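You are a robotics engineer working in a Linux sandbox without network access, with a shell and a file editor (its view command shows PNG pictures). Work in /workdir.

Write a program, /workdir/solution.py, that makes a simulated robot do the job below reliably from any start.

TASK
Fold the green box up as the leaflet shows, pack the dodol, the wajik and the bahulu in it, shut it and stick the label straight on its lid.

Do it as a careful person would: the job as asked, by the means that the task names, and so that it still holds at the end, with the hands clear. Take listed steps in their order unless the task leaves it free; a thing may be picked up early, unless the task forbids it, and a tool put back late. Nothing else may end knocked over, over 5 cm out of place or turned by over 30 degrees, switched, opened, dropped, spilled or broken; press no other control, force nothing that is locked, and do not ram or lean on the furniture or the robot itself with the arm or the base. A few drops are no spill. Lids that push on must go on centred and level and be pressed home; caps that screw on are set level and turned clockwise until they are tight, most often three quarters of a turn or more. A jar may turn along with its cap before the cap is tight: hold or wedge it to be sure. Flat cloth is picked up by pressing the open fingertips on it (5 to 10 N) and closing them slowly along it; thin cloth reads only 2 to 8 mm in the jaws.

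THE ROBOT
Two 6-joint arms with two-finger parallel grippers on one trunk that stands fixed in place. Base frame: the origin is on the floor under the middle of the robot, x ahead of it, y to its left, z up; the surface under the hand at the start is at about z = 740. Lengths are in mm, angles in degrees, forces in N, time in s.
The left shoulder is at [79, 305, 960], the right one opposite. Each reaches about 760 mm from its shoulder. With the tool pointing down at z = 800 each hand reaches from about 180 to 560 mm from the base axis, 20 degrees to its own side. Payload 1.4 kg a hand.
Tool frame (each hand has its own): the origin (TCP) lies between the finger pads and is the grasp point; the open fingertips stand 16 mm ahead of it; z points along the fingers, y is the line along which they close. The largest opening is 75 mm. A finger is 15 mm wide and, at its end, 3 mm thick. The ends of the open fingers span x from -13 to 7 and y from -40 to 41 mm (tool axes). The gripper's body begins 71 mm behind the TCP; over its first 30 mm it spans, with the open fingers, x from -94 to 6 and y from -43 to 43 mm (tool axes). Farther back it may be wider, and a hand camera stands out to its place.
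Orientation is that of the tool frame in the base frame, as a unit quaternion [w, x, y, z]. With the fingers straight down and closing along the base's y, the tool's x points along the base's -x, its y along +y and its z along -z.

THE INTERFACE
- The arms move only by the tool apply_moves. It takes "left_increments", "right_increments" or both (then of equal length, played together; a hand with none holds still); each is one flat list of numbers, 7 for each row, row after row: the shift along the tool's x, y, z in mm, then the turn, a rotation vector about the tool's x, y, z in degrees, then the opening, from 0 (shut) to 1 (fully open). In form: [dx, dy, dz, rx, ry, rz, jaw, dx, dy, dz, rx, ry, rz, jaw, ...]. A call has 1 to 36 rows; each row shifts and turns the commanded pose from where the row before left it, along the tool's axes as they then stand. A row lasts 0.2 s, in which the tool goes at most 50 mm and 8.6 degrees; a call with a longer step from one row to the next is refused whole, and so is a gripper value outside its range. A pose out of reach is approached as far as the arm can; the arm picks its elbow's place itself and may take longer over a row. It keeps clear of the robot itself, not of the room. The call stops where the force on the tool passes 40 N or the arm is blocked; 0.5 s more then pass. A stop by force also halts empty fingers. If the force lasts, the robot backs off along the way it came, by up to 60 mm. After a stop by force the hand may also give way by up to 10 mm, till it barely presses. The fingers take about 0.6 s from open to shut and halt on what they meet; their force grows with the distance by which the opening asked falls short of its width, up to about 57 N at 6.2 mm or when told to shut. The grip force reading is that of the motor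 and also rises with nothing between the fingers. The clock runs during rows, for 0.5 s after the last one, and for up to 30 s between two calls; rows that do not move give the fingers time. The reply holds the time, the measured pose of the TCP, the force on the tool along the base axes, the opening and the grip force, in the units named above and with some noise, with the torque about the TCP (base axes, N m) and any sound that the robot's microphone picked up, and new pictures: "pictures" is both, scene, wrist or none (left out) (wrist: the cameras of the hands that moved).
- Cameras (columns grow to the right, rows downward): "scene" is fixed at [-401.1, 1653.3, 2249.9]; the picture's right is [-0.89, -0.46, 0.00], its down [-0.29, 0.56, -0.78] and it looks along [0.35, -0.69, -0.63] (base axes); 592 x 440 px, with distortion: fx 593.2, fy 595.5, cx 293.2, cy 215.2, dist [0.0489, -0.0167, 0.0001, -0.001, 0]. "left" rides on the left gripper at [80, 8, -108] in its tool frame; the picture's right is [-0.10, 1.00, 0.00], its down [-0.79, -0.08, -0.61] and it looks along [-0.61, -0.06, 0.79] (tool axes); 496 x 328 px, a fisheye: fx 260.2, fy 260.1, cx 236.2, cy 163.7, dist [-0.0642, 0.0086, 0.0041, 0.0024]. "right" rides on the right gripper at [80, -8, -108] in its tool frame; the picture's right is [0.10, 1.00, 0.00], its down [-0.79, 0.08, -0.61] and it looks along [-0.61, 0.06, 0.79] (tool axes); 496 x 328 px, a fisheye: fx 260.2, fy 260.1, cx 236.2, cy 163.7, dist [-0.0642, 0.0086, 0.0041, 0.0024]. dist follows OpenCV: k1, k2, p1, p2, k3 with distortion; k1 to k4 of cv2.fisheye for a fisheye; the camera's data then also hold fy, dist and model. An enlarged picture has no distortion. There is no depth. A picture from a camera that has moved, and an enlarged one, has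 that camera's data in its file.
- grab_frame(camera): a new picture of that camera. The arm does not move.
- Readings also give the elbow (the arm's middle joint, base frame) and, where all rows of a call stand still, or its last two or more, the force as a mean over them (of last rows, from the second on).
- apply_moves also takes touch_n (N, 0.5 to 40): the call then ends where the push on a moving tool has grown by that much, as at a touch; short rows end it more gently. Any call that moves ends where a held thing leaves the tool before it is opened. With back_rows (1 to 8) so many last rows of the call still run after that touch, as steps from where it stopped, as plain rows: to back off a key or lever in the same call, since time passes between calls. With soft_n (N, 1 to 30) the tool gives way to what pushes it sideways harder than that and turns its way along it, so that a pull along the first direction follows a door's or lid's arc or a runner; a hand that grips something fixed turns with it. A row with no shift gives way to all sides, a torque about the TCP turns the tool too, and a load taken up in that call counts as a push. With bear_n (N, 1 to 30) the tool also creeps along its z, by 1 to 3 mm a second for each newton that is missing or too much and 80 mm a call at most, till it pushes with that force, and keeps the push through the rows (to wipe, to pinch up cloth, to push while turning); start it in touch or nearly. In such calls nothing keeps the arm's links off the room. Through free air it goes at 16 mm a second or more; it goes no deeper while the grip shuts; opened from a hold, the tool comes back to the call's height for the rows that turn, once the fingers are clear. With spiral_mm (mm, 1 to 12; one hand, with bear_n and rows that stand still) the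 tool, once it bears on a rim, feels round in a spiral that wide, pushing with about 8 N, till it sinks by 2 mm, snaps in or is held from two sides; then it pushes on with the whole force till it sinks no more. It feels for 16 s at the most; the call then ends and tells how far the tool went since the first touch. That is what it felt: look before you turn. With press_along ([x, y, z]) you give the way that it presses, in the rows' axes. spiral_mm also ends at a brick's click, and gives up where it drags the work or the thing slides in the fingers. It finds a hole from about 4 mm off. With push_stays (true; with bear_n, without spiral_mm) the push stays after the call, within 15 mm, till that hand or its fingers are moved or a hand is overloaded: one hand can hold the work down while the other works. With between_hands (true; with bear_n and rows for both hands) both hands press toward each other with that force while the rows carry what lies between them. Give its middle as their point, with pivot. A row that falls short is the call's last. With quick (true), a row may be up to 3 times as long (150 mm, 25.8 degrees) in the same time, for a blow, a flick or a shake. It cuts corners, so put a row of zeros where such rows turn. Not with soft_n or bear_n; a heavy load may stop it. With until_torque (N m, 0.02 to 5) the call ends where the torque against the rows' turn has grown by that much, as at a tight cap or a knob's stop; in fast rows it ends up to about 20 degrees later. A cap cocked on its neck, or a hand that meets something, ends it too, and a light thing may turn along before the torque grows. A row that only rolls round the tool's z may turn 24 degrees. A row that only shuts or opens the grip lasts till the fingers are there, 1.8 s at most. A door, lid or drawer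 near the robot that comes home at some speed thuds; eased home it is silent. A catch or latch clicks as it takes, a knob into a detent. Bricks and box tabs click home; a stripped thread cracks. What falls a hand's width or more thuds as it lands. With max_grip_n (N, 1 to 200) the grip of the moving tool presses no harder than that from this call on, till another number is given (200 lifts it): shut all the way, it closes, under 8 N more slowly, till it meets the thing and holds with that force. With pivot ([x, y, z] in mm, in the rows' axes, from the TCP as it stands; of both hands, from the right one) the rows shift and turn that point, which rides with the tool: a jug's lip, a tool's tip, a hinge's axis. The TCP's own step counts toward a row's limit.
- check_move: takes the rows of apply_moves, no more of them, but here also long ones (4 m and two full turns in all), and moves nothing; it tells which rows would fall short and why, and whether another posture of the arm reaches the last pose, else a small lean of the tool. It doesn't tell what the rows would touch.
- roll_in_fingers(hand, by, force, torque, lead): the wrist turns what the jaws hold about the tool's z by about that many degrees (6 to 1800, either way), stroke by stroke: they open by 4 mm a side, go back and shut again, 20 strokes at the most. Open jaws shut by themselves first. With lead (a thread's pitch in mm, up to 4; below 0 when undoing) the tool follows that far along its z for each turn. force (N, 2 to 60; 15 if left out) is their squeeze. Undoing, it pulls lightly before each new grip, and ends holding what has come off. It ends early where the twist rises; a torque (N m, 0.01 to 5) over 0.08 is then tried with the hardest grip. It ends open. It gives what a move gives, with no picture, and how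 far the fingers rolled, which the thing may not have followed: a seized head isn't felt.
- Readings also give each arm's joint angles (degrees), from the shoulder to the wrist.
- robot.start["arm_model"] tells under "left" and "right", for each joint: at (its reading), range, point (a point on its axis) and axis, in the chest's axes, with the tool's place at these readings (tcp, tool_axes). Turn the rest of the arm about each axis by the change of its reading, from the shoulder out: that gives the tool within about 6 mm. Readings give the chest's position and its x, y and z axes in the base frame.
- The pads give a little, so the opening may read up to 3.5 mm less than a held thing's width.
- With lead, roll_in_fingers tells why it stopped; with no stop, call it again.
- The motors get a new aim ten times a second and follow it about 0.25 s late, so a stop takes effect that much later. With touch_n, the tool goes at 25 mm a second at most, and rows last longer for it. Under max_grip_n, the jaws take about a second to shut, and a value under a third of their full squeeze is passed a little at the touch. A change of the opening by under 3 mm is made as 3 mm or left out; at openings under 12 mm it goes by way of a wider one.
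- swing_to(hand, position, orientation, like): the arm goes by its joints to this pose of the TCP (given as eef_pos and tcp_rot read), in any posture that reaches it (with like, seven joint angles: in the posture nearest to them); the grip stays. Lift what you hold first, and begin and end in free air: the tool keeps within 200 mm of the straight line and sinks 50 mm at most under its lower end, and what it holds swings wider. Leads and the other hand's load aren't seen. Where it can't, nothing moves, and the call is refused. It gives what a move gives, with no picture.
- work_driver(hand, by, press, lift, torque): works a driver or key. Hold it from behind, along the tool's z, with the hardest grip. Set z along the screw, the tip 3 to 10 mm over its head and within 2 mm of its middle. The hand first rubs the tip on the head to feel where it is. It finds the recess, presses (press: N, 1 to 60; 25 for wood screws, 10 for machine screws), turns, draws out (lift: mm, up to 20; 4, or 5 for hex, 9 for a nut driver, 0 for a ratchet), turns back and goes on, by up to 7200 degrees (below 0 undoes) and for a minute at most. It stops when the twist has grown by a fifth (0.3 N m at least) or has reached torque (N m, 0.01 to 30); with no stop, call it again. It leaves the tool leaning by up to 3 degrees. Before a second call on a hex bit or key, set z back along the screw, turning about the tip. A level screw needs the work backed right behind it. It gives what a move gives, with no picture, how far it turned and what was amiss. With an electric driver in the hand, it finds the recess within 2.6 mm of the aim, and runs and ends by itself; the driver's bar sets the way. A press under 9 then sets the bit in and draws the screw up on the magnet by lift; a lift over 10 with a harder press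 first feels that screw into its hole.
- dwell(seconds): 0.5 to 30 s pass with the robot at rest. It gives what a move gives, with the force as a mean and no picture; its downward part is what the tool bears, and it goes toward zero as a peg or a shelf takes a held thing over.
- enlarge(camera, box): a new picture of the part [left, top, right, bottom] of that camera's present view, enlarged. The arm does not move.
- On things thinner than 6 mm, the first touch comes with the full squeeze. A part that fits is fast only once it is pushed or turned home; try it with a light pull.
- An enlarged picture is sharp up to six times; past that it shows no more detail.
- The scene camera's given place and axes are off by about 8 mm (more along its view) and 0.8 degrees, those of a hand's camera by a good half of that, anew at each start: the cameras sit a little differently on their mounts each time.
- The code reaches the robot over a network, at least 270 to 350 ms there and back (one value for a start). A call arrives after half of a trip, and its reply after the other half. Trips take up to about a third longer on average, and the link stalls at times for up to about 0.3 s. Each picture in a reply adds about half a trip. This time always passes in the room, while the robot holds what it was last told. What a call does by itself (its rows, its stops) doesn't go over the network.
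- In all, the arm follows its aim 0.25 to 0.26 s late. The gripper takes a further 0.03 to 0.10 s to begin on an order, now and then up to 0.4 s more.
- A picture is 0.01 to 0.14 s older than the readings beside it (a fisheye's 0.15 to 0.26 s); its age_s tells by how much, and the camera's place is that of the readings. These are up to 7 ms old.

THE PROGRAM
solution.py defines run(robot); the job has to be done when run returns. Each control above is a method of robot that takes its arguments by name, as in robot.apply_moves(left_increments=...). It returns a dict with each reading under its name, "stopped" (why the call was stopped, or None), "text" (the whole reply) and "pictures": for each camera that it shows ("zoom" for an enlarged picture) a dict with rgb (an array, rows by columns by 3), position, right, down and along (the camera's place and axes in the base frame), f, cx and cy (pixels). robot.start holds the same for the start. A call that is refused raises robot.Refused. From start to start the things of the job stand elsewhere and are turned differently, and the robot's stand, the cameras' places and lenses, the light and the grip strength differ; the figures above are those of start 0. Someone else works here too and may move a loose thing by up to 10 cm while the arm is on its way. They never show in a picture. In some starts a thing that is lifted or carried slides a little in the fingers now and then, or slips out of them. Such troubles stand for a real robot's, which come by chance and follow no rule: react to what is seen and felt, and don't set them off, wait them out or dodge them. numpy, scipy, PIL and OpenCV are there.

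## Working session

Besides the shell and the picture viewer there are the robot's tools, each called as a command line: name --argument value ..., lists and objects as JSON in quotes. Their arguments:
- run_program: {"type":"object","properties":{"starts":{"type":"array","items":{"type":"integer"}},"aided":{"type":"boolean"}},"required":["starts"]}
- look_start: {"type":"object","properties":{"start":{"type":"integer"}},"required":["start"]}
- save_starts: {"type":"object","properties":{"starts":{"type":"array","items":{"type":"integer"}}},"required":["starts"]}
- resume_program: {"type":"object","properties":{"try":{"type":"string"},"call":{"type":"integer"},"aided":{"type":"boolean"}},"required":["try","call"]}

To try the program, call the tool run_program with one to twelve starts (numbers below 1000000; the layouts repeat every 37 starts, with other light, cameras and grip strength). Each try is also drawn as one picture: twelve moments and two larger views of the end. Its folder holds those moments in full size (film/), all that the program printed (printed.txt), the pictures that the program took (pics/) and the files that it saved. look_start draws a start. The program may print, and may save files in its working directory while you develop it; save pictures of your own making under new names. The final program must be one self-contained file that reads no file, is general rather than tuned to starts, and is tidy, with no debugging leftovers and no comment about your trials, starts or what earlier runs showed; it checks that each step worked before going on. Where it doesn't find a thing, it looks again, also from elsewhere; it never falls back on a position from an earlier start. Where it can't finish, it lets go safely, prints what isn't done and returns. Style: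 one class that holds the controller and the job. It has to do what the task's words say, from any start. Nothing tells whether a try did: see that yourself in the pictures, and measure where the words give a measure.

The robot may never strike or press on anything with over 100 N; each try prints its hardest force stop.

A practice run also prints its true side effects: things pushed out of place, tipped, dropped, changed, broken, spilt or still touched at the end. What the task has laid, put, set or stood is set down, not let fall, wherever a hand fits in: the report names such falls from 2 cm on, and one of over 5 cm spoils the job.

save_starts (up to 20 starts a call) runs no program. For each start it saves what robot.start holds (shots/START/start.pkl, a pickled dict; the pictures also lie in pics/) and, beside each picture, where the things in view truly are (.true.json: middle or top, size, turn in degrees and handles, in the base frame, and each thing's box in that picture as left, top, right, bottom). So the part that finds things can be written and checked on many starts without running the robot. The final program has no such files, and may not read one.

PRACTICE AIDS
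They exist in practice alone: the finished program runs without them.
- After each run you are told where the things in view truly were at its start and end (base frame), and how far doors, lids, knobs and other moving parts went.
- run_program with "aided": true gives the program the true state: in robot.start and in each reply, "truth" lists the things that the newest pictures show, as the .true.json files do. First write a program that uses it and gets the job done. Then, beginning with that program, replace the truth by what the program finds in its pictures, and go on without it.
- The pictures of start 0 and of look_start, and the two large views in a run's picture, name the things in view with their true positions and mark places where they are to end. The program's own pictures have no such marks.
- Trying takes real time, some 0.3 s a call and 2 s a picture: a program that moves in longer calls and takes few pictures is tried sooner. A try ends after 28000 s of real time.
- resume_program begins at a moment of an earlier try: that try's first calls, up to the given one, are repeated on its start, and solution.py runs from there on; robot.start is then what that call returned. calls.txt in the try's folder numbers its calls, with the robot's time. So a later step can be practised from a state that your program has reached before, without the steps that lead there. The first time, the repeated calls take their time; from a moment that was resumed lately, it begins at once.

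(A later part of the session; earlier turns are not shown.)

```bash
cd /workdir; for n in 9 22 21 8 23 19; do echo "#### $n"; cut -c1-200 runs/022_start$n/out.txt | grep -v "^  File\|^    " | tail -22; done
```

```text
#### 9
True
  look left [0] hits 364 0.93 misfit 1 place [324.7  17.8 -87. ] NEW  0.9s
True
  look right [0] hits 367 0.90 misfit 0 place [314.5  16.6 -88.2]   0.2s
  look left [3] hits 216 0.93 misfit 0 place [318.1  15.9 -88.8]   0.1s
  look left [5] hits 218 0.96 misfit 0 place [317.9  15.4 -88.7]   0.1s
  look left [7] hits 286 0.95 misfit 2 place [318.3  14.6 -88.7]   0.1s
  look left [9] hits 251 0.89 misfit 3 place [318.3  14.6 -88.6]   0.1s
  look left [11] hits 150 0.84 misfit 10 place [318.5  14.3 -88.6]   0.1s
  look left [13] hits 250 0.89 misfit 252 place [331.   -7.  -87.6] NEW  0.2s
  look left [15] hits 238 0.94 misfit 375 place [324.6   3.9 -88.3]   0.2s
  look left [17] hits 259 0.88 misfit 5 place [319.7  10.3 -88.7]   0.1s
Traceback (most recent call last):
<run_path>.Snag: the arm stopped: left hand out of reach, approached as far as the arm canrow 19 (row 19: the arm would meet the robot's body; short by 1.0 mm and 3.0 degrees)

#### 22
True
  look right [0] hits 362 0.97 misfit 0 place [306.5 -60.5 -87.8]   0.1s
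  look left [3] hits 260 0.94 misfit 0 place [305.8 -57.4 -88.2]   0.1s
  look left [5] hits 301 0.94 misfit 1 place [308.2 -57.6 -88.8]   0.1s
  look left [7] hits 247 0.95 misfit 5 place [308.  -57.2 -88.8]   0.1s
  look left [9] hits 177 0.89 misfit 4 place [307.5 -57.4 -88.6]   0.1s
  look left [11] hits 267 0.89 misfit 2 place [307.7 -57.7 -88.7]   0.1s
  look left [13] hits 237 0.93 misfit 3 place [307.7 -57.8 -88.6]   0.1s
  look left [15] hits 204 0.86 misfit 2 place [307.9 -57.9 -88.6]   0.1s
  look left [17] hits 178 0.91 misfit 1 place [308.  -57.8 -88.6]   0.1s
  look left [19] hits 301 0.75 misfit 5 place [308.  -57.9 -88.6]   0.1s
[-0.1  1.2 -0.9 -1.6 -0.7 -1.6 -0.4 -0.8  0.  -4.8 -0.3  1.4 -0.2  0.3  0.  -3.5 -0.9  1.   0.   0.  -0.   0.7  1.1 -0. ]
  look right [22] hits 319 0.95 misfit 0 place [302.9 -57.6 -89.5]   0.1s
  look right [24] hits 172 0.98 misfit 2 place [302.3 -57.1 -89.5]   0.1s
  look right [26] hits 268 0.94 misfit 3 place [302.8 -57.2 -89.5]   0.1s
  look right [28] hits 378 0.98 misfit 5 place [303.2 -57.4 -89.4]   0.2s
  look right [30] hits 183 0.86 misfit 10 place [302.5 -57.5 -89.5]   0.1s
  look right [32] hits 279 0.92 misfit 15 place [302.3 -57.9 -89.5]   0.1s
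  look right [34] hits 210 0.89 misfit 1 place [302.3 -58.  -89.5]   0.1s
Traceback (most recent call last):
<run_path>.Snag: the arm stopped: right hand out of reach, approached as far as the arm canrow 14 (row 14: the arm would meet the robot's body; short by 8.0 mm and 8.0 degrees)

#### 21
  look right [0] hits 328 0.95 misfit 1 place [324.9 -79.7 -75. ]   0.1s
  look left [3] hits 266 0.95 misfit 1 place [330.5 -79.9 -74.7]   0.1s
  look left [5] hits 199 0.94 misfit 4 place [330.7 -79.1 -74.6]   0.1s
  look left [7] hits 288 0.85 misfit 3 place [331.2 -78.9 -74.8]   0.1s
  look left [9] hits 208 0.93 misfit 4 place [331.  -79.1 -74.7]   0.1s
  look left [11] hits 261 0.92 misfit 1 place [331.  -79.  -74.7]   0.1s
  look left [13] hits 257 0.96 misfit 1 place [331.  -79.1 -74.7]   0.1s
  look left [15] hits 283 0.93 misfit 7 place [330.6 -79.  -74.6]   0.1s
  look left [17] hits 242 0.91 misfit 5 place [330.6 -79.1 -74.6]   0.1s
  look left [19] hits 300 0.72 misfit 4 place [330.6 -79.2 -74.6]   0.1s
[ 0.4  1.3 -0.5 -2.4 -0.2  3.2 -0.1 -1.6 -0.  -2.4  1.2  0.9 -0.  -0.  -0.2 -3.8 -1.8  6.3  0.   0.  -0.   0.5  0.7  0. ]
  look right [22] hits 347 0.94 misfit 0 place [335. -76. -74.]   0.1s
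  look right [24] hits 197 0.91 misfit 2 place [331.9 -76.4 -74.4]   0.1s
  look right [26] hits 234 0.86 misfit 2 place [331.1 -77.  -74.5]   0.1s
  look right [28] hits 223 0.90 misfit 8 place [331.1 -76.4 -74.5]   0.1s
  look right [30] hits 259 0.93 misfit 4 place [331.2 -76.3 -74.5]   0.1s
  look right [32] hits 262 0.86 misfit 9 place [331.  -76.5 -74.6]   0.1s
  look right [34] hits 326 0.95 misfit 6 place [331.2 -77.1 -74.5]   0.1s
  look right [36] hits 172 0.85 misfit 1 place [331.2 -77.  -74.5]   0.1s
Traceback (most recent call last):
<run_path>.Snag: the arm stopped: right hand out of reach, approached as far as the arm canrow 11 (row 11: the arm would meet the robot's body; short by 4.0 mm and 3.0 degrees)

#### 8
True
  look left [0] hits 375 0.97 misfit 0 place [ 336.6  -54.7 -108.4] NEW  0.7s
True
  look right [0] hits 284 0.91 misfit 1 place [ 355.4  -49.3 -105.3]   0.2s
  look left [3] hits 270 0.96 misfit 2 place [ 357.4  -52.9 -103.6]   0.1s
  look left [5] hits 287 0.88 misfit 1 place [ 361.6  -56.4 -104.1]   0.1s
  look left [7] hits 251 0.89 misfit 4 place [ 360.1  -54.3 -103.8]   0.1s
  look left [9] hits 220 1.00 misfit 3 place [ 360.2  -54.4 -103.9]   0.1s
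  look left [11] hits 313 0.97 misfit 4 place [ 360.   -53.8 -104. ]   0.1s
  look left [13] hits 199 0.96 misfit 2 place [ 359.8  -53.4 -104. ]   0.1s
  look left [15] hits 348 0.96 misfit 16 place [ 359.2  -53.5 -103.8]   0.1s
  look left [17] hits 267 0.89 misfit 4 place [ 359.   -53.5 -103.8]   0.1s
Traceback (most recent call last):
<run_path>.Snag: the arm stopped: left hand out of reach, approached as far as the arm canrow 22 (row 22: the arm would meet the robot's body; short by 5.0 mm and 6.0 degrees)

#### 23
True
  look left [0] hits 312 0.93 misfit 0 place [378.2  38.4 -82.4] NEW  0.3s
True
  look right [0] hits 354 0.92 misfit 1 place [364.1  41.6 -85.1]   0.1s
  look left [3] hits 257 0.91 misfit 0 place [361.2  47.5 -86.4]   0.1s
  look left [5] hits 306 0.89 misfit 1 place [360.6  47.4 -86.3]   0.1s
  look left [7] hits 317 0.83 misfit 2 place [361.7  47.5 -86.4]   0.1s
Traceback (most recent call last):
<run_path>.Snag: the arm stopped: left hand out of reach, approached as far as the arm canrow 3 (row 3: the arm would meet the robot's body; short by 11.0 mm and 8.0 degrees)

#### 19
True
  look left [0] hits 341 0.95 misfit 1 place [ 323.6  120.7 -107.4] NEW  0.6s
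True
  look right [0] hits 373 0.93 misfit 1 place [ 332.4  124.7 -105.2]   0.1s
  look left [3] hits 178 0.91 misfit 3 place [ 333.1  125.6 -105.4]   0.1s
  look left [5] hits 317 0.96 misfit 1 place [ 331.2  125.4 -104.9]   0.1s
  look left [7] hits 172 0.92 misfit 1 place [ 330.9  125.6 -104.9]   0.1s
  look left [9] hits 250 0.96 misfit 4 place [ 331.7  125.3 -104.9]   0.1s
  look left [11] hits 265 0.93 misfit 4 place [ 331.9  125.  -104.8]   0.1s
  look left [13] hits 286 0.95 misfit 14 place [ 332.1  125.1 -104.8]   0.1s
  look left [15] hits 293 0.95 misfit 15 place [ 332.1  125.5 -104.9]   0.1s
  look left [17] hits 239 0.94 misfit 9 place [ 332.1  125.3 -104.9]   0.1s
Traceback (most recent call last):
<run_path>.Snag: the arm stopped: left hand out of reach, approached as far as the arm canrow 15 (row 15: the arm would meet the robot's body; short by 5.0 mm and 3.0 degrees)
```

```bash
cd /workdir && ls runs/022_start23; tail -5 runs/022_start23/calls.txt | cut -c1-400; cat an9.txt | head -40; cat e9.py | head -60; cat runs/022_start23/printed.txt | head
```

```text
calls.txt
film
film.png
log.pkl
out.txt
pics
printed.txt
solution.py
4 9.3 s apply_moves
5 9.6 s grab_frame
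6 13.5 s apply_moves
7 13.8 s grab_frame
8 15.5 s apply_moves
72 99
433.1281795710591
[[   0.    4.   39.    9.   -5.]
 [   0.    1.   55.  -63.   -3.]
 [   0.  -91.   59.  -71.   -6.]
 [   0.  -17.   45.  -29.   -4.]
 [   0.  -84.   38.  -59.   -0.]
 [   0.  -34.  -22.  -85.  -39.]
 [   0.  -38.   -0. -167.   25.]
 [   0.   89.   -1. -131.   -3.]
 [   0.    6.   13. -130.  -40.]
 [   1.  111.   12.   30.    7.]
 [   1.    8.    8.    5.   28.]
 [   1.   83.    3.   38.   16.]
 [   1.   51.   -7.  -19.   17.]
 [   2.   53.  -20.   -0.   -2.]
 [   2.  148.    1.    5.   -7.]] [151. 801. 864.]
[-61. -32. -22. -17. -10.  -8.  -7.  -4.  -3.  -2.  -1.  -1.  -1.  -1.  -1.  -1.  -1.  -1.  -1.  -1.  -1.  -1.  -0.  -0.  -0.  -0.  -0.  -0.  -0.  -0.  -0.  -0.  -0.  -0.  -0.  -0.   0.   0.   0.   0.   0.   0.   0.
   0.   0.   0.   0.   0.   0.   0.   0.   0.   0.   1.   1.   1.   1.   1.   1.   1.   1.   2.   3.   4.   4.   4.   4.   5.   6.   7.   9.  17.]
[-9. -7. -5. -5. -4. -4. -4. -3. -3. -2. -2. -2. -2. -2. -2. -2. -2. -2. -2. -2. -1. -1. -1. -1. -1. -1. -1. -1. -1. -1. -1. -1. -1. -1. -1. -1. -1. -1. -0. -0. -0. -0. -0. -0. -0. -0. -0. -0.  0.  0.  0.  0.  0.  0.
  0.  0.  0.  0.  0.  0.  1.  1.  1.  1.  1.  1.  1.  1.  1.  1.  1.  1.  1.  1.  1.  1.  2.  2.  2.  2.  2.  2.  2.  2.  2.  3.  3.  3.  3.  5.  5.  7.  8.  8.  8.  9.  9.  9. 15.]
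[18 28 10  3  0  0  3  9  0  0  0  0  1  0  0]
[ 4  5  7  2  7  0  7  9  0 25 12 19  2  0  0]
def run(robot):
    b=Bot2(robot,CAL9); B=b.box()
    try:
        def sp(x,z,th): return tool(B,(-x,0,z),(sn(th),0,-cs(th)),x=(0,-1,0),off=(0,37.5,16))
        def arc(ph,r,th): return sp(98.3+r*cs(ph)+1.5*sn(ph),1.5+r*sn(ph)-1.5*cs(ph),th)
        def sd(ph,y,z=0,r=115,th=12): return tool(B,(-98.3-r*cs(ph),y,z+r*sn(ph)),(0,sn(th),-cs(th)),x=(1,0,0),off=(0,37.5,16))
        hold=lambda z:tool(B,(80,0,z),(-sn(35),0,-cs(35)),x=(0,-1,0))
        print(b.cal['left'].ik(sd(0,-54),b.q('left')))
        hold=lambda z:tool(B,(-20,0,z),(-sn(35),0,-cs(35)),x=(0,-1,0))
        b.do(right=[dict(G=hold(80),jaw=0),dict(G=hold(12),step=15),dict(G=hold(3),F=(0,0,-18),n=3)],left=[sd(0,-56,60)],pictures='wrist')
        W=lambda *f:B[:3,:3]@f
        def edge():
            a,t,i=[ang(b,'left '+n) for n in ('outer wall','wall top','inner wall')]
            return 98.3+63*cs(a)+6.8*cs(a+t)+64*cs(a+t+i),63*sn(a)+6.8*sn(a+t)+64*sn(a+t+i)
        for f in (3.8,4.5):
            B=b.box()
            b.do(left=[dict(G=sd(0,-55,20),F=(0,0,0)),dict(G=sd(0,-55,0),F=(0,0,-1),n=4)]); b.state('down','left')
            b.do(left=[dict(G=sd(0,-50),F=W(0,f,-.5),n=3)]); b.state('in %.1f'%f,'left')
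            for a in ((2,5,9),(14,20),(27,35),(25,15,8)):
                b.do(left=[dict(G=sd(k,-50),F=W(-.5*sn(k),f,.5),n=1) for k in a]); b.state('up%d'%a[-1],'left')
                if edge()[1]<5: break
            b.do(left=dict(G=sd(8,-65),F=(0,0,0),step=12)); b.state('off','left')
            if edge()[1]>6: break
        else: return
        b.do(left=[sd(8,-65,40),sp(250,50,50),sp(245,15,50),dict(G=sp(240,0,50),n=3),dict(G=sp(212,2,50),step=7)],pictures='wrist'); b.state('under','left')
        hold=lambda z:tool(B,(80,0,z),(-sn(35),0,-cs(35)),x=(0,-1,0))
        b.do(right=[dict(F=(0,0,0)),T(p=(0,0,15))@b.goal['right'],hold(15),dict(G=hold(3),F=(0,0,-14),n=3)])
        cur=5
        th=lambda a:np.clip(70-a,0,50)
        r=lambda a:112 if a<40 else 105 if a<100 else max(105-(a-100)*1.,55)
        for ph,hold_s,back in ((95,0,20),(95,0,20),(95,20,25),(150,0,55),(170,0,65),(190,0,70),(190,10,70)):
            b.do(left=[arc(a,r(a),th(a)) for a in np.linspace(cur,ph,int((ph-cur)/8)+1)],pictures='wrist' if ph>=170 else None); b.state('lift%d'%ph,'left')
            if hold_s: b.note(robot.dwell(seconds=hold_s)); b.state('held','left')
            cur=back
            b.do(left=[arc(a,r(a),th(a)) for a in np.linspace(ph,cur,int((ph-cur)/8)+1)]); b.state('back%d'%cur,'left')
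        b.note(robot.dwell(seconds=10)); b.state('dwell','left')
    finally: b.save()
```

View /workdir/runs/022_start23/film.png

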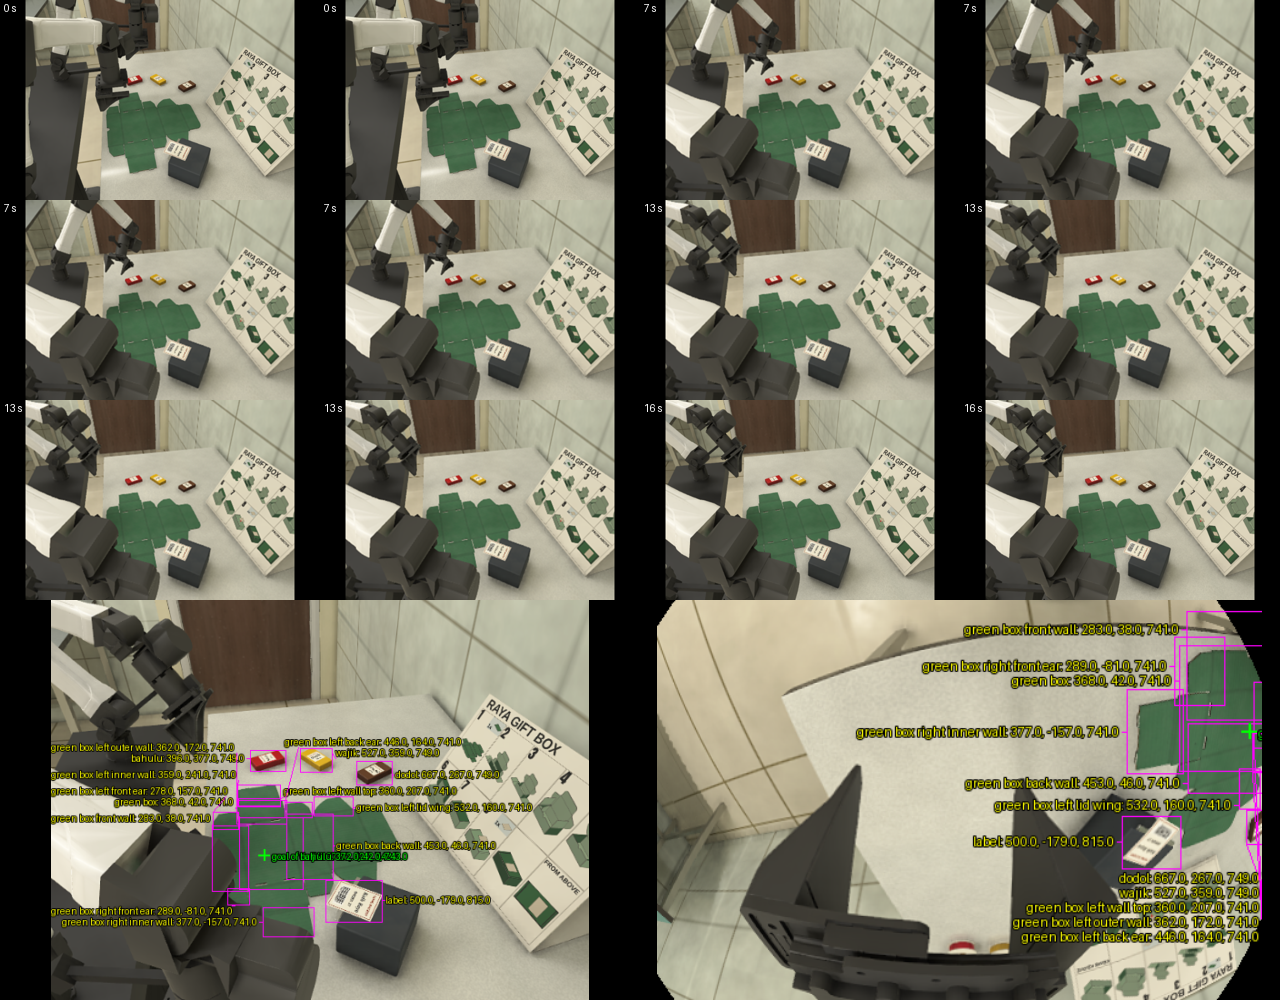

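```bash
cd /workdir && grep -l check_move *.py ex/*.py; grep -n -B12 -A12 check_move e8.py e7.py e6.py 2>/dev/null | head -80; cat an9.py | head -50
```

```text
e8.py
e8.py-7-    def ori(h,p,tmax):
e8.py-8-        sg=1 if h=='left' else -1
e8.py-9-        a=np.degrees(np.arctan2(p[1]-300*sg,p[0]-60))+g.uniform(-110,110); t=g.uniform(0,tmax)*(g.random()<.8); d=g.uniform(0,360)
e8.py-10-        return rot((cs(d),sn(d),0),t)@rot('z',a)@DOWN
e8.py-11-    def feas(h,M):
e8.py-12-        q,e=b.kin[h].ik(M,b.q(h)); return e<.5
e8.py-13-    b.move(left=T(DOWN,(340,380,960)),right=T(DOWN,(340,-380,960)))
e8.py-14-    import time; t0=time.time()
e8.py-15-    while time.time()-t0<100:
e8.py-16-        h='right'; p=np.array([360,g.uniform(-450,60),g.uniform(750,860)]); R=ori(h,p-[120,0,0],55)
e8.py-17-        P=[T(R,p-[7*k,0,0]) for k in range(36)]
e8.py-18-        if not(feas(h,P[0]) and feas(h,P[18])): continue
e8.py:19:        try: r=robot.check_move(right_increments=inc(b.cmd[h],P))
e8.py-20-        except robot.Refused as e: r=dict(text=str(e))
e8.py-21-        out.append(('body',P,r))
e8.py-22-    while time.time()-t0<260:
e8.py-23-        c=np.array([g.uniform(280,420),g.uniform(-60,60),760]); pl=c+[0,0,g.uniform(0,60)]; Rl=ori('left',pl,55)
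e8.py-24-        pr=c+[g.uniform(-90,90),0,g.uniform(0,80)]; Rr=ori('right',pr-[0,80,0],55)
e8.py-25-        L=[T(Rl,pl)]*36; P=[T(Rr,pr-[0,280-9*k,0]) for k in range(36)]
e8.py-26-        if not(feas('left',L[0]) and feas('right',P[0]) and feas('right',P[25])): continue
e8.py:27:        try: r=robot.check_move(left_increments=inc(b.cmd['left'],L),right_increments=inc(b.cmd['right'],P))
e8.py-28-        except robot.Refused as e: r=dict(text=str(e))
e8.py-29-        out.append(('arm',L[0],P,r))
e8.py-30-    pickle.dump(out,open('probe.pkl','wb'))
import pickle,glob,re,sys
import lib0; from lib0 import *
print=lib0._p
exec(open('lib1.py').read())
o=pickle.load(open('runs/014_start9/probe.pkl','rb'))
st=pickle.load(open('shots/9/start.pkl','rb')); K={h:Kin(st['arm_model'][h]) for h in H}

def hit(x):
    s=x[-1].get('right hand would fall short'); P=x[-2]
    if not s: return None
    m=re.search(r'\(row (\d+): ([^;]*); short by ([\d.]+) mm and ([\d.]+)',s); k=int(m[1])-1
    if k==0 or float(m[4])>.5 or 'meet' not in m[2]: return None
    d=unit(P[1][:3,3]-P[0][:3,3]); return m[2],T(P[k][:3,:3],P[k][:3,3]-d*float(m[3]))
rows=[]
for x in o:
    h=hit(x)
    if h and 'body' in h[0] and x[0]=='body':
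        M=h[1]; q,e=K['right'].ik(M,[30,30,90,40,90,30]); _,_,P=K['right'].fk(q,True)
        rows.append(np.r_[M[:3,3],ap(M,[85,-8,-120]),ap(M,[-44,0,-80]),P[4],P[3],q])
rows=np.array(rows); rows=rows[np.argsort(rows[:,0])]
np.set_printoptions(precision=0,linewidth=220,threshold=100000)

from scipy.optimize import least_squares
body=[];arms=[];free=[]
for x in o:
    h=hit(x)
    if h and 'body' in h[0]:
        M=h[1]; q,e=K['right'].ik(M,[30,30,90,40,90,30])
        if q[2]<157: body.append((M,K['right'].fk(q,True)[2]))
    if h and 'other' in h[0] and 'left hand would fall short' not in x[-1]:
        M=h[1]; q,e=K['right'].ik(M,[30,30,90,40,90,30]); q2,e=K['left'].ik(x[1],[30,30,90,40,90,30]); arms.append(((M,K['right'].fk(q,True)[2]),(x[1],K['left'].fk(q2,True)[2])))
print(len(body),len(arms))

def frames(M,P):
    a=unit(P[4]-P[3]); n=unit(np.cross(P[2]-P[3],[0,0,1])); e=unit(P[2]-P[3])
    return np.array([M,T(np.c_[a,n,np.cross(a,n)],P[3]),T(np.c_[e,n,np.cross(e,n)],P[3])])
FB=np.array([frames(*b) for b in body]); FA=np.array([[frames(*a),frames(*b)] for a,b in arms])
S0=[(0,0,40,10,8),(0,-20,45,-30,15),(0,-70,50,-60,20),(0,-10,50,-70,20),(0,-85,25,-80,20),(0,-44,0,-110,35),(0,-44,0,-160,35),(0,85,5,-120,18),(0,40,0,-125,10),(1,84,0,0,38),(1,0,10,0,38),(1,50,0,20,30),(1,50,0,-20,30),(2,60,0,0,28),(2,130,0,0,28)]
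idx=np.array([s[0] for s in S0]*2); p0=np.r_[np.array(S0,float)[:,1:].ravel(),140,820,857]
def W(F,S): return np.einsum('nsij,sj->nsi',F[:,idx,:3,:3],S[:,:3])+F[:,idx][:,:,:3,3]
def res(p,show=False):
    S=p[:-3].reshape(-1,4); S=np.vstack([S,S*[1,-1,1,1]]); X=W(FB,S); a=X[...,0]-p[-3]; c=np.maximum(X[...,2]-p[-1],p[-2]-X[...,2])
    d=np.hypot(np.maximum(a,0),np.maximum(c,0))+np.minimum(np.maximum(a,c),0)-S[:,3]
    A,B=W(FA[:,0],S),W(FA[:,1],S); D=np.linalg.norm(A[:,:,None]-B[:,None],axis=3)-S[:,3][:,None]-S[:,3]
    r=np.r_[d.min(1),D.min((1,2))]-25
    if show: print(np.sort(r[:len(d)]).round(),np.sort(r[len(d):]).round(),np.bincount(d.argmin(1)%len(S0),minlength=len(S0)),np.bincount(D.min(2).argmin(1)%len(S0),minlength=len(S0)),sep='\n')
    return np.r_[r,(p-p0)*.05]
g=np.random.default_rng(0); best=None
for k in range(25):
    r=least_squares(res,(p0 if best is None else best.x)+g.normal(0,7,len(p0))*(k>0),loss='cauchy',f_scale=3,max_nfev=40)
```

```bash
cd /workdir && cat > ex/x3.py <<'E'
def experiment(p):
    R = np.random.default_rng(START); out = []; h = 'left' if START == 9 else 'right'; a = p.arms[h]
    p.travel(OTHER[h], pose(aimed(-Z, (-1, 0, 0)), (300, -560 * SIDE[h], 960))); p.travel(h, pose(aimed(-Z, (-1, 0, 0)), (400, 250 * SIDE[h], 1000)))
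    t0 = time.time()
    while time.time() - t0 < 240:
        az = R.uniform(-100, 40) * SIDE[h]; d = np.array([cos(az), sin(az), 0]); w = R.uniform(0, 360)
        turn = spin(np.array([cos(w), sin(w), 0]), R.uniform(0, 60)) @ spin(Z, R.uniform(-180, 180)) @ spin(Y, 180)
        G = pose(turn, a.points[0] * (1, 1, 0) + Z * R.uniform(745, 1020) + d * np.linspace(400, 60, 35)[:, None])
        q, spare = p.solve(a, G); ok = np.minimum(q - a.range[:, 0], a.range[:, 1] - q).min(-1) > 1
        if not (ok[0] and spare[0] > 0): continue
        n = int(np.cumprod(ok).sum())
        if n < 12 or q[n - 1, 2] < 125: continue
        P = np.concatenate([a.told[None], G[:n]]) @ shift(0, 0, -TIP); jaw = R.choice([0., 1.])
        rows = [[*s[3:], *s[:3], 1.] for s in six(inv(P[:-1]) @ P[1:])]
        try: r = p.robot.check_move(**{h + '_increments': np.ravel(rows).tolist()})
        except p.robot.Refused as e: r = dict(text=str(e))
        out.append((h, G[:n], {k: v for k, v in r.items() if isinstance(v, str)}))
    pickle.dump(out, open('probe.pkl', 'wb')); say(len(out))
E
./mk.sh x3; python3 - <<'E'
import sys; sys.path.insert(0,'/workdir/sim'); import os; os.makedirs('/tmp/run_start9',exist_ok=True); os.chdir('/tmp/run_start9')
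import sim; sim.Robot.check_move=lambda s,**k: dict(text='x')
src=open('/workdir/solution.py').read().replace('< 240','< 2'); g={}; exec(src,g); g['run'](sim.Robot(9)); print(open('out.txt').read())
E
```

```text
1186
```

run_program --starts '[9]' --aided true

```text
start 9: the program ran to its end; ended at 51 s after 125 calls; force stops 0; side effects: none; picture: runs/023_start9/film.png
truly, at the start (base frame, mm): green box middle [311.0, 24.0, 741.0], turned -86.0 degrees; dodol middle [483.0, 202.0, 749.0], turned -97.0 degrees; green box inside top [315.0, 25.0, 743.0], turned -86.0 degrees; wajik middle [446.0, 346.0, 749.0], turned 127.0 degrees; bahulu middle [280.0, 440.0, 749.0], turned -47.0 degrees; label middle [361.0, -349.0, 815.0], turned -69.0 degrees; green box right front ear middle [234.0, -99.0, 741.0], turned to -0.0 degrees (shut 90.0, open 0.0); green box right outer wall middle [319.0, -105.0, 741.0], turned to -0.0 degrees (shut 90.0, open 0.0); green box front wall middle [226.0, 19.0, 741.0], turned to 0.0 degrees (shut 90.0, open 0.0); green box right wall top middle [321.0, -140.0, 741.0], turned to 0.0 degrees (shut 90.0, open 0.0); green box left inner wall middle [299.0, 223.0, 741.0], turned to 0.0 degrees (shut 90.0, open 0.0); green box right inner wall middle [323.0, -174.0, 741.0], turned to 0.0 degrees (shut 90.0, open 0.0); green box right back ear middle [402.0, -89.0, 741.0], turned to 0.0 degrees (shut 90.0, open 0.0); green box left wall top middle [301.0, 189.0, 741.0], turned to 0.0 degrees (shut 90.0, open 0.0); green box back wall middle [396.0, 30.0, 741.0], turned to -0.0 degrees (shut 90.0, open 0.0); green box left outer wall middle [303.0, 154.0, 741.0], turned to -0.0 degrees (shut 90.0, open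 0.0)
truly, at the end (base frame, mm): green box middle [311.0, 24.0, 741.0], turned -86.0 degrees; dodol middle [483.0, 202.0, 749.0], turned -97.0 degrees; green box inside top [315.0, 25.0, 743.0], turned -86.0 degrees; wajik middle [446.0, 346.0, 749.0], turned 127.0 degrees; bahulu middle [280.0, 440.0, 749.0], turned -47.0 degrees; label middle [361.0, -349.0, 815.0], turned -69.0 degrees; green box left back ear middle [388.0, 148.0, 741.0], turned to 0.0 degrees (shut 90.0, open 0.0); green box left inner wall middle [299.0, 223.0, 741.0], turned to 0.0 degrees (shut 90.0, open 0.0); green box left lid wing middle [473.0, 145.0, 741.0], turned to 0.0 degrees (shut 90.0, open 0.0); green box left wall top middle [301.0, 189.0, 741.0], turned to 0.0 degrees (shut 90.0, open 0.0); green box left outer wall middle [303.0, 154.0, 741.0], turned to -0.0 degrees (shut 90.0, open 0.0); label feeder middle [401.0, -333.0, 777.0], turned -69.0 degrees; green box back wall middle [396.0, 30.0, 741.0], turned to -0.0 degrees (shut 90.0, open 0.0); green box left front ear middle [220.0, 138.0, 741.0], turned to -0.0 degrees (shut 90.0, open 0.0); green box lid middle [480.0, 35.0, 741.0], turned to -0.0 degrees (shut 90.0, open 0.0); green box tuck flap middle [560.0, 40.0, 741.0], turned to -0.0 degrees (shut 90.0, open 0.0)
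truly, parts that move: green box right front ear turns from 90 (shut) to 0 (open) degrees: -0 at the start, -0 to -0 on the way, -0 at the end; green box right outer wall turns from 90 (shut) to 0 (open) degrees: -0 at the start, -0 to -0 on the way, -0 at the end; green box front wall turns from 90 (shut) to 0 (open) degrees: 0 at the start, 0 to 0 on the way, 0 at the end; green box right wall top turns from 90 (shut) to 0 (open) degrees: 0 at the start, 0 to 0 on the way, 0 at the end; green box left inner wall turns from 90 (shut) to 0 (open) degrees: 0 at the start, 0 to 0 on the way, 0 at the end; green box right inner wall turns from 90 (shut) to 0 (open) degrees: 0 at the start, 0 to 0 on the way, 0 at the end; green box right back ear turns from 90 (shut) to 0 (open) degrees: 0 at the start, 0 to 0 on the way, 0 at the end; green box left wall top turns from 90 (shut) to 0 (open) degrees: 0 at the start, 0 to 0 on the way, 0 at the end
```

```bash
cd /workdir && cat > an12.py <<'E'
import pickle,re,glob
exec(''.join(open(f).read() for f in sorted(glob.glob('/workdir/src/[0-4]*.py'))))
np.set_printoptions(precision=0,suppress=True,linewidth=200)
p=Packer(SimpleNamespace(start=pickle.load(open('shots/9/start.pkl','rb'))))
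o=pickle.load(open('runs/023_start9/probe.pkl','rb')); a=p.arms['left']
print(a.points,a.range)
H=[]
for h,G,r in o:
    s=r.get('left hand would fall short')
    if not s: continue
    m=re.search(r'\(row (\d+): ([^;]*); short by ([\d.]+) mm and ([\d.]+)',s); k=int(m[1])-1
    if k==0: continue
    d=unit(G[1,:3,3]-G[0,:3,3]); M=shift(-d*float(m[3]))@G[k]; q,sp=p.solve(a,M); b=p.balls(h,q,75.); _,P,_=p.chain(a,q)
    plate=(box_distance(b,*PLATE)-p.radii).min()
    n=len(p.hand)+4
    u=unit(P[2]-P[1]); t=np.clip((b[:n]-P[1])@u,0,norm(P[2]-P[1])); up=norm(b[:n]-P[1]-t[:,None]*u)-p.radii[:n]
    z=np.clip(b[:n,2],864,960); base=norm(b[:n]-np.c_[np.full(n,P[0,0]),np.full(n,P[0,1]),z])-p.radii[:n]
    H.append((plate,up.min(),up.argmin(),t[up.argmin()],base.min(),base.argmin(),b[base.argmin(),2],*q,float(m[4]),m[2][:30]))
print(len(p.fingers),len(p.hand))
for x in sorted(H,key=lambda x:x[0]):
    if x[0]>31 or x[0]<15: print(np.array(x[:-1]),x[-1])
print(np.sort([x[0] for x in H]))
E
python3 an12.py
```

```text
[[  60.  300.  919.]
 [  80.  297.  960.]
 [  85.  297. 1224.]
 [ 335.  265. 1226.]
 [ 373.  260. 1151.]
 [ 333.  265. 1116.]] [[-148.  173.]
 [ -88.  118.]
 [   2.  175.]
 [ -88.   88.]
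 [   2.  178.]
 [-118.  118.]]
68 92
[-43. 139.  95.  81. 158.  67. 844. -58.   3. 150.  23.  49. -90.   0.] the arm would meet the robot's
[ -6.  79.  91.   0.  45.  91. 874.  16. -25. 166.   8.  87.  -1.   0.] the arm would meet the robot's
[ -4. 114.  95.  60. 146.  94. 972. -59.  18. 158.  -5.  58.  96.   0.] the arm would meet the robot's
[ -4.  67.  67.   0.  76.  67. 925.  79.  -7. 145.  59. 107. -50.   0.] the arm would meet the robot's
[ -1.  87.  33.   0. 101.  33. 928.  20. -15. 143.  56.  88.  71.   0.] the arm would meet the robot's
[  -0.  106.   95.   54.  132.   94. 1052.  -52.  -16.  160.   10.   83.   64.    0.] the arm would meet the robot's
[  1.  76.  91.   0.  51.  91. 881.  24.  13. 151.  21. 117.  15.   0.] the arm would meet the robot's
[  2.  53.  33.   0.  69.   2. 878.  50. -23. 145.  64.  94.  36.   0.] the arm would meet the robot's
[  5. 159.  67.   0. 174.  67. 920.  70.   2. 131.  49. 101. -59.   0.] the arm would meet the robot's
[   6.   54.   86.    0.   71.   86. 1006.  -33.  -58.  170.   29.   76.  -78.    0.] the arm would meet the robot's
[  7. 210.  91. 123. 260.  91. 984.  69.  25. 104.  55.  96. -41.   0.] the arm would meet the robot's
[  8. 217.  91.  89. 253.  91. 961.  77.  22. 102.  59. 117.  52.   0.] the arm would meet the robot's
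[  8. 101.  91.  61. 134.  91. 990.  66.  16. 127.  52. 122.  -8.   0.] the arm would meet the robot's
[  8.  54.  33.   0.  72.  33. 957.  80. -22. 142.  69. 120.  81.   0.] the arm would meet the robot's
[  8.  65.  65.   0.  77.  65. 927.  21. -28. 150.  58.  87. -92.   0.] the arm would meet the robot's
[  9.  99.  76.   0. 103.  66. 899.  22. -27. 155.  43.  72. -91.   0.] the arm would meet the robot's
[   9.   79.   86.    0.   97.   86. 1009.   40.  -41.  165.   26.   99.   50.    0.] the arm would meet the robot's
[ 10.  92.  86.   0. 104.  67. 870. -13. -26. 162.  27.  68. -59.   0.] the arm would meet the robot's
[  10.  109.   68.    0.  106.   64.  879.   18.  -12.  153.   39.   80. -109.    0.] the arm would meet the robot's
[ 10.  71.  67.   0.  83.  67. 927.  19. -23. 147.  55.  95. -57.   0.] the arm would meet the robot's
[ 12. 110.  80.   0. 102.  67. 874.  20. -13. 154.  35.  97. -57.   0.] the arm would meet the robot's
[ 12. 135.  91.   0. 123.  33. 840.  31.  11. 146.  31.  99.  54.   0.] the arm would meet the robot's
[ 13.  48.  91.  77.  67.  29. 926. -84. -11. 143.  67.  66.  20.   0.] the arm would meet the robot's
[ 13.  88.  30.   0.  97.  30. 916.  17. -12. 145.  55.  92. 110.   0.] the arm would meet the robot's
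[ 13.  73.  91.   8.  83.  91. 984. -13. -22. 147.  52.  90. -33.   0.] the arm would meet the robot's
[ 13. 103.  31.   0. 115.  31. 918.  14.  -7. 141.  55.  87.  86.   0.] the arm would meet the robot's
[ 13. 132.  91.  67. 126.  67. 835.  43.  36. 147.  28. 144. -49.   0.] the arm would meet the robot's
[ 13.  67.  91.  18.  84.  91. 979. -18.  -1. 142.  47. 103. -19.   0.] the arm would meet the robot's
[ 13. 182.  33.   0. 189.  33. 889.  58.   5. 134.  38. 101.  65.   0.] the arm would meet the robot's
[ 14. 143.  30.   0. 146.  30. 890.  36.  16. 131.  57.  97. 114.   0.] the arm would meet the robot's
[ 14. 107.  91.  62. 139.  91. 982. -57.  21. 131.  51.  60.  27.   0.] the arm would meet the robot's
[ 14.  88.  95.  44. 111.  91. 838.  10.   3. 165. -29. 126.  -7.   0.] the arm would meet the robot's
[ 14. 218.  95. 262. 294.  30. 907.  60.  25. 104.  52.  87.  98.   0.] the arm would meet the robot's
[ 15.  52.  83.   0.  69.  33. 925.  21. -50. 157.  54. 114.  62.   0.] the arm would meet the robot's
[ 15.  99.  66.   0. 112.  66. 922. -11. -10. 142.  55.  92. -83.   0.] the arm would meet the robot's
[ 35.  49.  91.   0.  63.  91. 966.  31. -17. 145.  51. 109.  35.   0.] the arm would meet the robot's
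[ 36.  52.  67.   0.  67.  67. 959.  78. -30. 146.  66. 118. -43.   0.] the arm would meet the robot's
[ 39.  56.  91.   0.  62.  91. 919.  31.  -3. 148.  33. 114.  21.   0.] the arm would meet the robot's
[ 40.  53.  33.   0.  71.  33. 971.  42. -21. 139.  74. 117.  82.   0.] the arm would meet the robot's
[ 47.  60.  31.   0.  68.  30. 927. -67. -17. 150.  66.  53.  59.   0.] the arm would meet the robot's
[  49.   34.   91.   73.   78.   91. 1046.    7.  -24.  135.   68.   76.    5.    0.] the arm would meet the robot's
[ 54.  50.  63.   0.  69.  63. 971.  75. -21. 136.  76. 109. -25.   0.] the arm would meet the robot's
[ 57.  51.  91.   0.  68.  91. 941.  16.   2. 143.  37. 103.   2.   0.] the arm would meet the robot's
[  58.   61.   64.    0.   78.   64.  962.   12.  -63.  153.   60.   64. -112.    0.] the arm would meet the robot's
[ 59.  48.  59.   0.  67.  59. 976.  91. -26. 135.  78.  93. -59.   0.] the arm would meet the robot's
[ 61.  50.  50.   0.  68.  36. 929.  56. -29. 135.  77.  89. -23.   0.] the arm would meet the robot's
[ 66.  49.  67.  15.  58.  67. 995. -11. -48. 142.  79.  56. -66.   0.] the arm would meet the robot's
[ 70.  43.  91. 104.  72.  55. 969.  22. -38. 135.  78. 100.  -9.   0.] the arm would meet the robot's
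[ 70.  49.  91.   0.  67.  91. 950.  19. -37. 152.  27. 111.   1.   0.] the arm would meet the robot's
[ 73.  53.  67.   3.  65.  67. 998. -22. -47. 140.  78.  53. -82.   0.] the arm would meet the robot's
[  78.   40.   91.   72.   71.   91. 1040.   71.  -50.  138.   66.  110.   -5.    0.] the arm would meet the robot's
[  84.   40.   91.   50.   58.   91. 1024.  -36.  -55.  140.   62.   85.   18.    0.] the arm would meet the robot's
[ 89.  51.  42.   0.  69.  46. 973.  24. -36. 131.  82.  79. -46.   0.] the arm would meet the robot's
[ 91.  51.  91.   0.  69.  91. 971.  63. -56. 149.  40. 119.  33.   0.] the arm would meet the robot's
[ 98.  51.   5.   0.  71.   8. 975.  58. -36. 128.  84.  99.  64.   0.] the arm would meet the robot's
[ 125.  194.   67.   52.  218.   67. 1034.   99.   -7.  117.   61.  134.  -55.    0.] the arm would meet the robot's
[-43.  -6.  -4.  -4.  -1.  -0.   1.   2.   5.   6.   7.   8.   8.   8.   8.   9.   9.  10.  10.  10.  12.  12.  13.  13.  13.  13.  13.  13.  13.  14.  14.  14.  14.  15.  15.  15.  15.  15.  15.
  16.  16.  16.  17.  17.  17.  17.  18.  18.  19.  20.  21.  21.  22.  22.  23.  23.  24.  25.  25.  25.  27.  29.  30.  35.  36.  39.  40.  47.  49.  54.  57.  58.  59.  61.  66.  70.  70.  73.
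  78.  84.  89.  91.  98. 125.]
```

```bash
cd /workdir && python3 - <<'E'
p='src/15_room.py'; s=open(p).read()
s=s.replace("self.radii = np.r_[self.hand[:, 3], 31, 29, 35, 35, [32] * 5]","self.radii = np.r_[self.hand[:, 3], 31, 29, 35, 35, [32] * 6]")
s=s.replace("[True] * (len(rest) + 9))","[True] * (len(rest) + 9) + [False])")
s=s.replace("for t in np.linspace(0.2, 1, 5)]\n","for t in np.linspace(0.2, 1, 5)]\n        more.append(points[..., 1, :])\n")
s=s.replace('''        return np.minimum(np.minimum(trunk.min(-1), table), self.gap(true, self.obstacles, touch))
''','''        hand, (elbow, shoulder) = self.rim[:-9], np.moveaxis(body[..., 0, -2:, None, :], -3, 0)
        offs, along = body[..., 0, hand, :] - shoulder, unit(elbow - shoulder)
        own = norm(offs - along * np.maximum(dot(offs, along), 0)[..., None]) - self.radii[hand] - 62
        return np.min([trunk.min(-1), table, own.min(-1), true[..., 0].min(-1, where=abs(true[..., 1]) < 90, initial=200) - 95,
                       self.gap(true, self.obstacles, touch)], 0)
''')
s=s.replace('''from the robot's trunk, the table and''','''from the robot's trunk and mast, its own shoulder, the table and''')
open(p,'w').write(s)
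p='src/20_vision.py'; s=open(p).read()
s=s.replace('''            if self.route(h, goals[nearest], OPEN) is not None:
                self.travel(h, goals[nearest], OPEN)
                self.look(h)
''','''            with suppress(Snag):
                self.travel(h, goals[nearest], OPEN)
                self.look(h)
''')
s=s.replace('''                self.reach(hand, goals[best], OPEN)
''','''                with suppress(Snag):
                    self.reach(hand, goals[best], OPEN)
''')
open(p,'w').write(s)
p='src/00_head.py'; s=open(p).read()
s=s.replace("from types import","from contextlib import suppress\nfrom types import")
open(p,'w').write(s)
p='ex/dev.py'; s=open(p).read()
s=s.replace("""        if r.get('stopped'): say('   STOPPED', r['stopped'])
""","""            if 'out of reach' in k: say('   STOPPED', k, v)
        if r.get('stopped'): say('   STOPPED', r['stopped'])
""")
open(p,'w').write(s)
p='ex/x2.py'; s=open(p).read()
s=s.replace("except Snag as e: p.recover(e); p.inspect('left', {}); snags += 1","""except Exception as e:
            if not isinstance(e, Snag): say(traceback.format_exc())
            snags += 1
            try: p.recover(e); p.inspect('left', {})
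            except Exception: say(traceback.format_exc())""").replace("snags > 2","snags > 4")
open(p,'w').write(s)
E
cat >> an12.py <<'E'
print('check'); bad=[]
for h,G,r in o:
    s=r.get('left hand would fall short')
    if not s: continue
    m=re.search(r'\(row (\d+): ([^;]*); short by ([\d.]+) mm and ([\d.]+)',s); k=int(m[1])-1
    if k==0: continue
    d=unit(G[1,:3,3]-G[0,:3,3]); M=shift(-d*float(m[3]))@G[k]; q,sp=p.solve(a,M); bad.append(p.room(p.body(h,q,75.)))
print(np.sort(bad))
E
python3 an12.py | sed -n '/check/,$p'
python3 - <<'E'
p='/workdir/sim/sim.py'; s=open(p).read()
s=s.replace("if g[0] < 20: s.warn(h + ' near plate', 20 - g[0])","if g[0] < 16: s.warn(h + ' near plate', 16 - g[0])")
open(p,'w').write(s)
E
./mk.sh x2; ./ck.sh 9 23; TAG=a timeout 300 python3 sim/go.py 9 0 pre3 "(300,0,-90)" 2; ./sm.sh sim/out/run_start9_a/out.txt; tail -3 sim/out/run_start23/out.txt
```

```text
check
[-86. -84. -68. -38. -37. -31. -29. -29. -28. -26. -25. -24. -24. -23. -22. -22. -20. -19. -19. -18. -17. -17. -17. -16. -16. -15. -15. -14. -14. -13. -13. -13. -13. -13. -13. -12. -12. -12. -12.
 -12. -12. -11. -11. -11. -11. -11. -11. -11. -11. -11. -11. -10. -10. -10. -10. -10. -10. -10.  -9.  -9.  -9.  -9.  -9.  -9.  -9.  -9.  -8.  -8.  -8.  -7.  -7.  -7.  -7.  -6.  -6.  -6.  -5.  -4.
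  -4.  -3.  -3.  -2.  -1.   2.]
23 robot 89 s; real 28 s; calls 38
9 robot 92 s; real 29 s; calls 38
9 robot 162 s; real 27 s; calls 63
# sim/out/run_start9_a/out.txt

96 lid back l [306 11 -89] c46 | back=39(37) lid=-60(-58)
146 slide by left inner l [269 21 -89] to [270 27 -97] c60 | lt=21(20) li=32(33)
  look right [36] hits 251 0.84 misfit 1 place [362.7  28.5 -87.5]   0.1s
  look right [38] hits 242 0.93 misfit 1 place [362.7  28.5 -87.5]   0.1s
[ 3.7 -3.1  1.5 -0.2 -1.3 -4.1  0.3 -0.2  0.4 -6.2  9.1  6.  -0.3 -0.1  0.2 -4.1 -0.9  1.8  0.   0.  -0.1  0.6  0.9  0. ]
```

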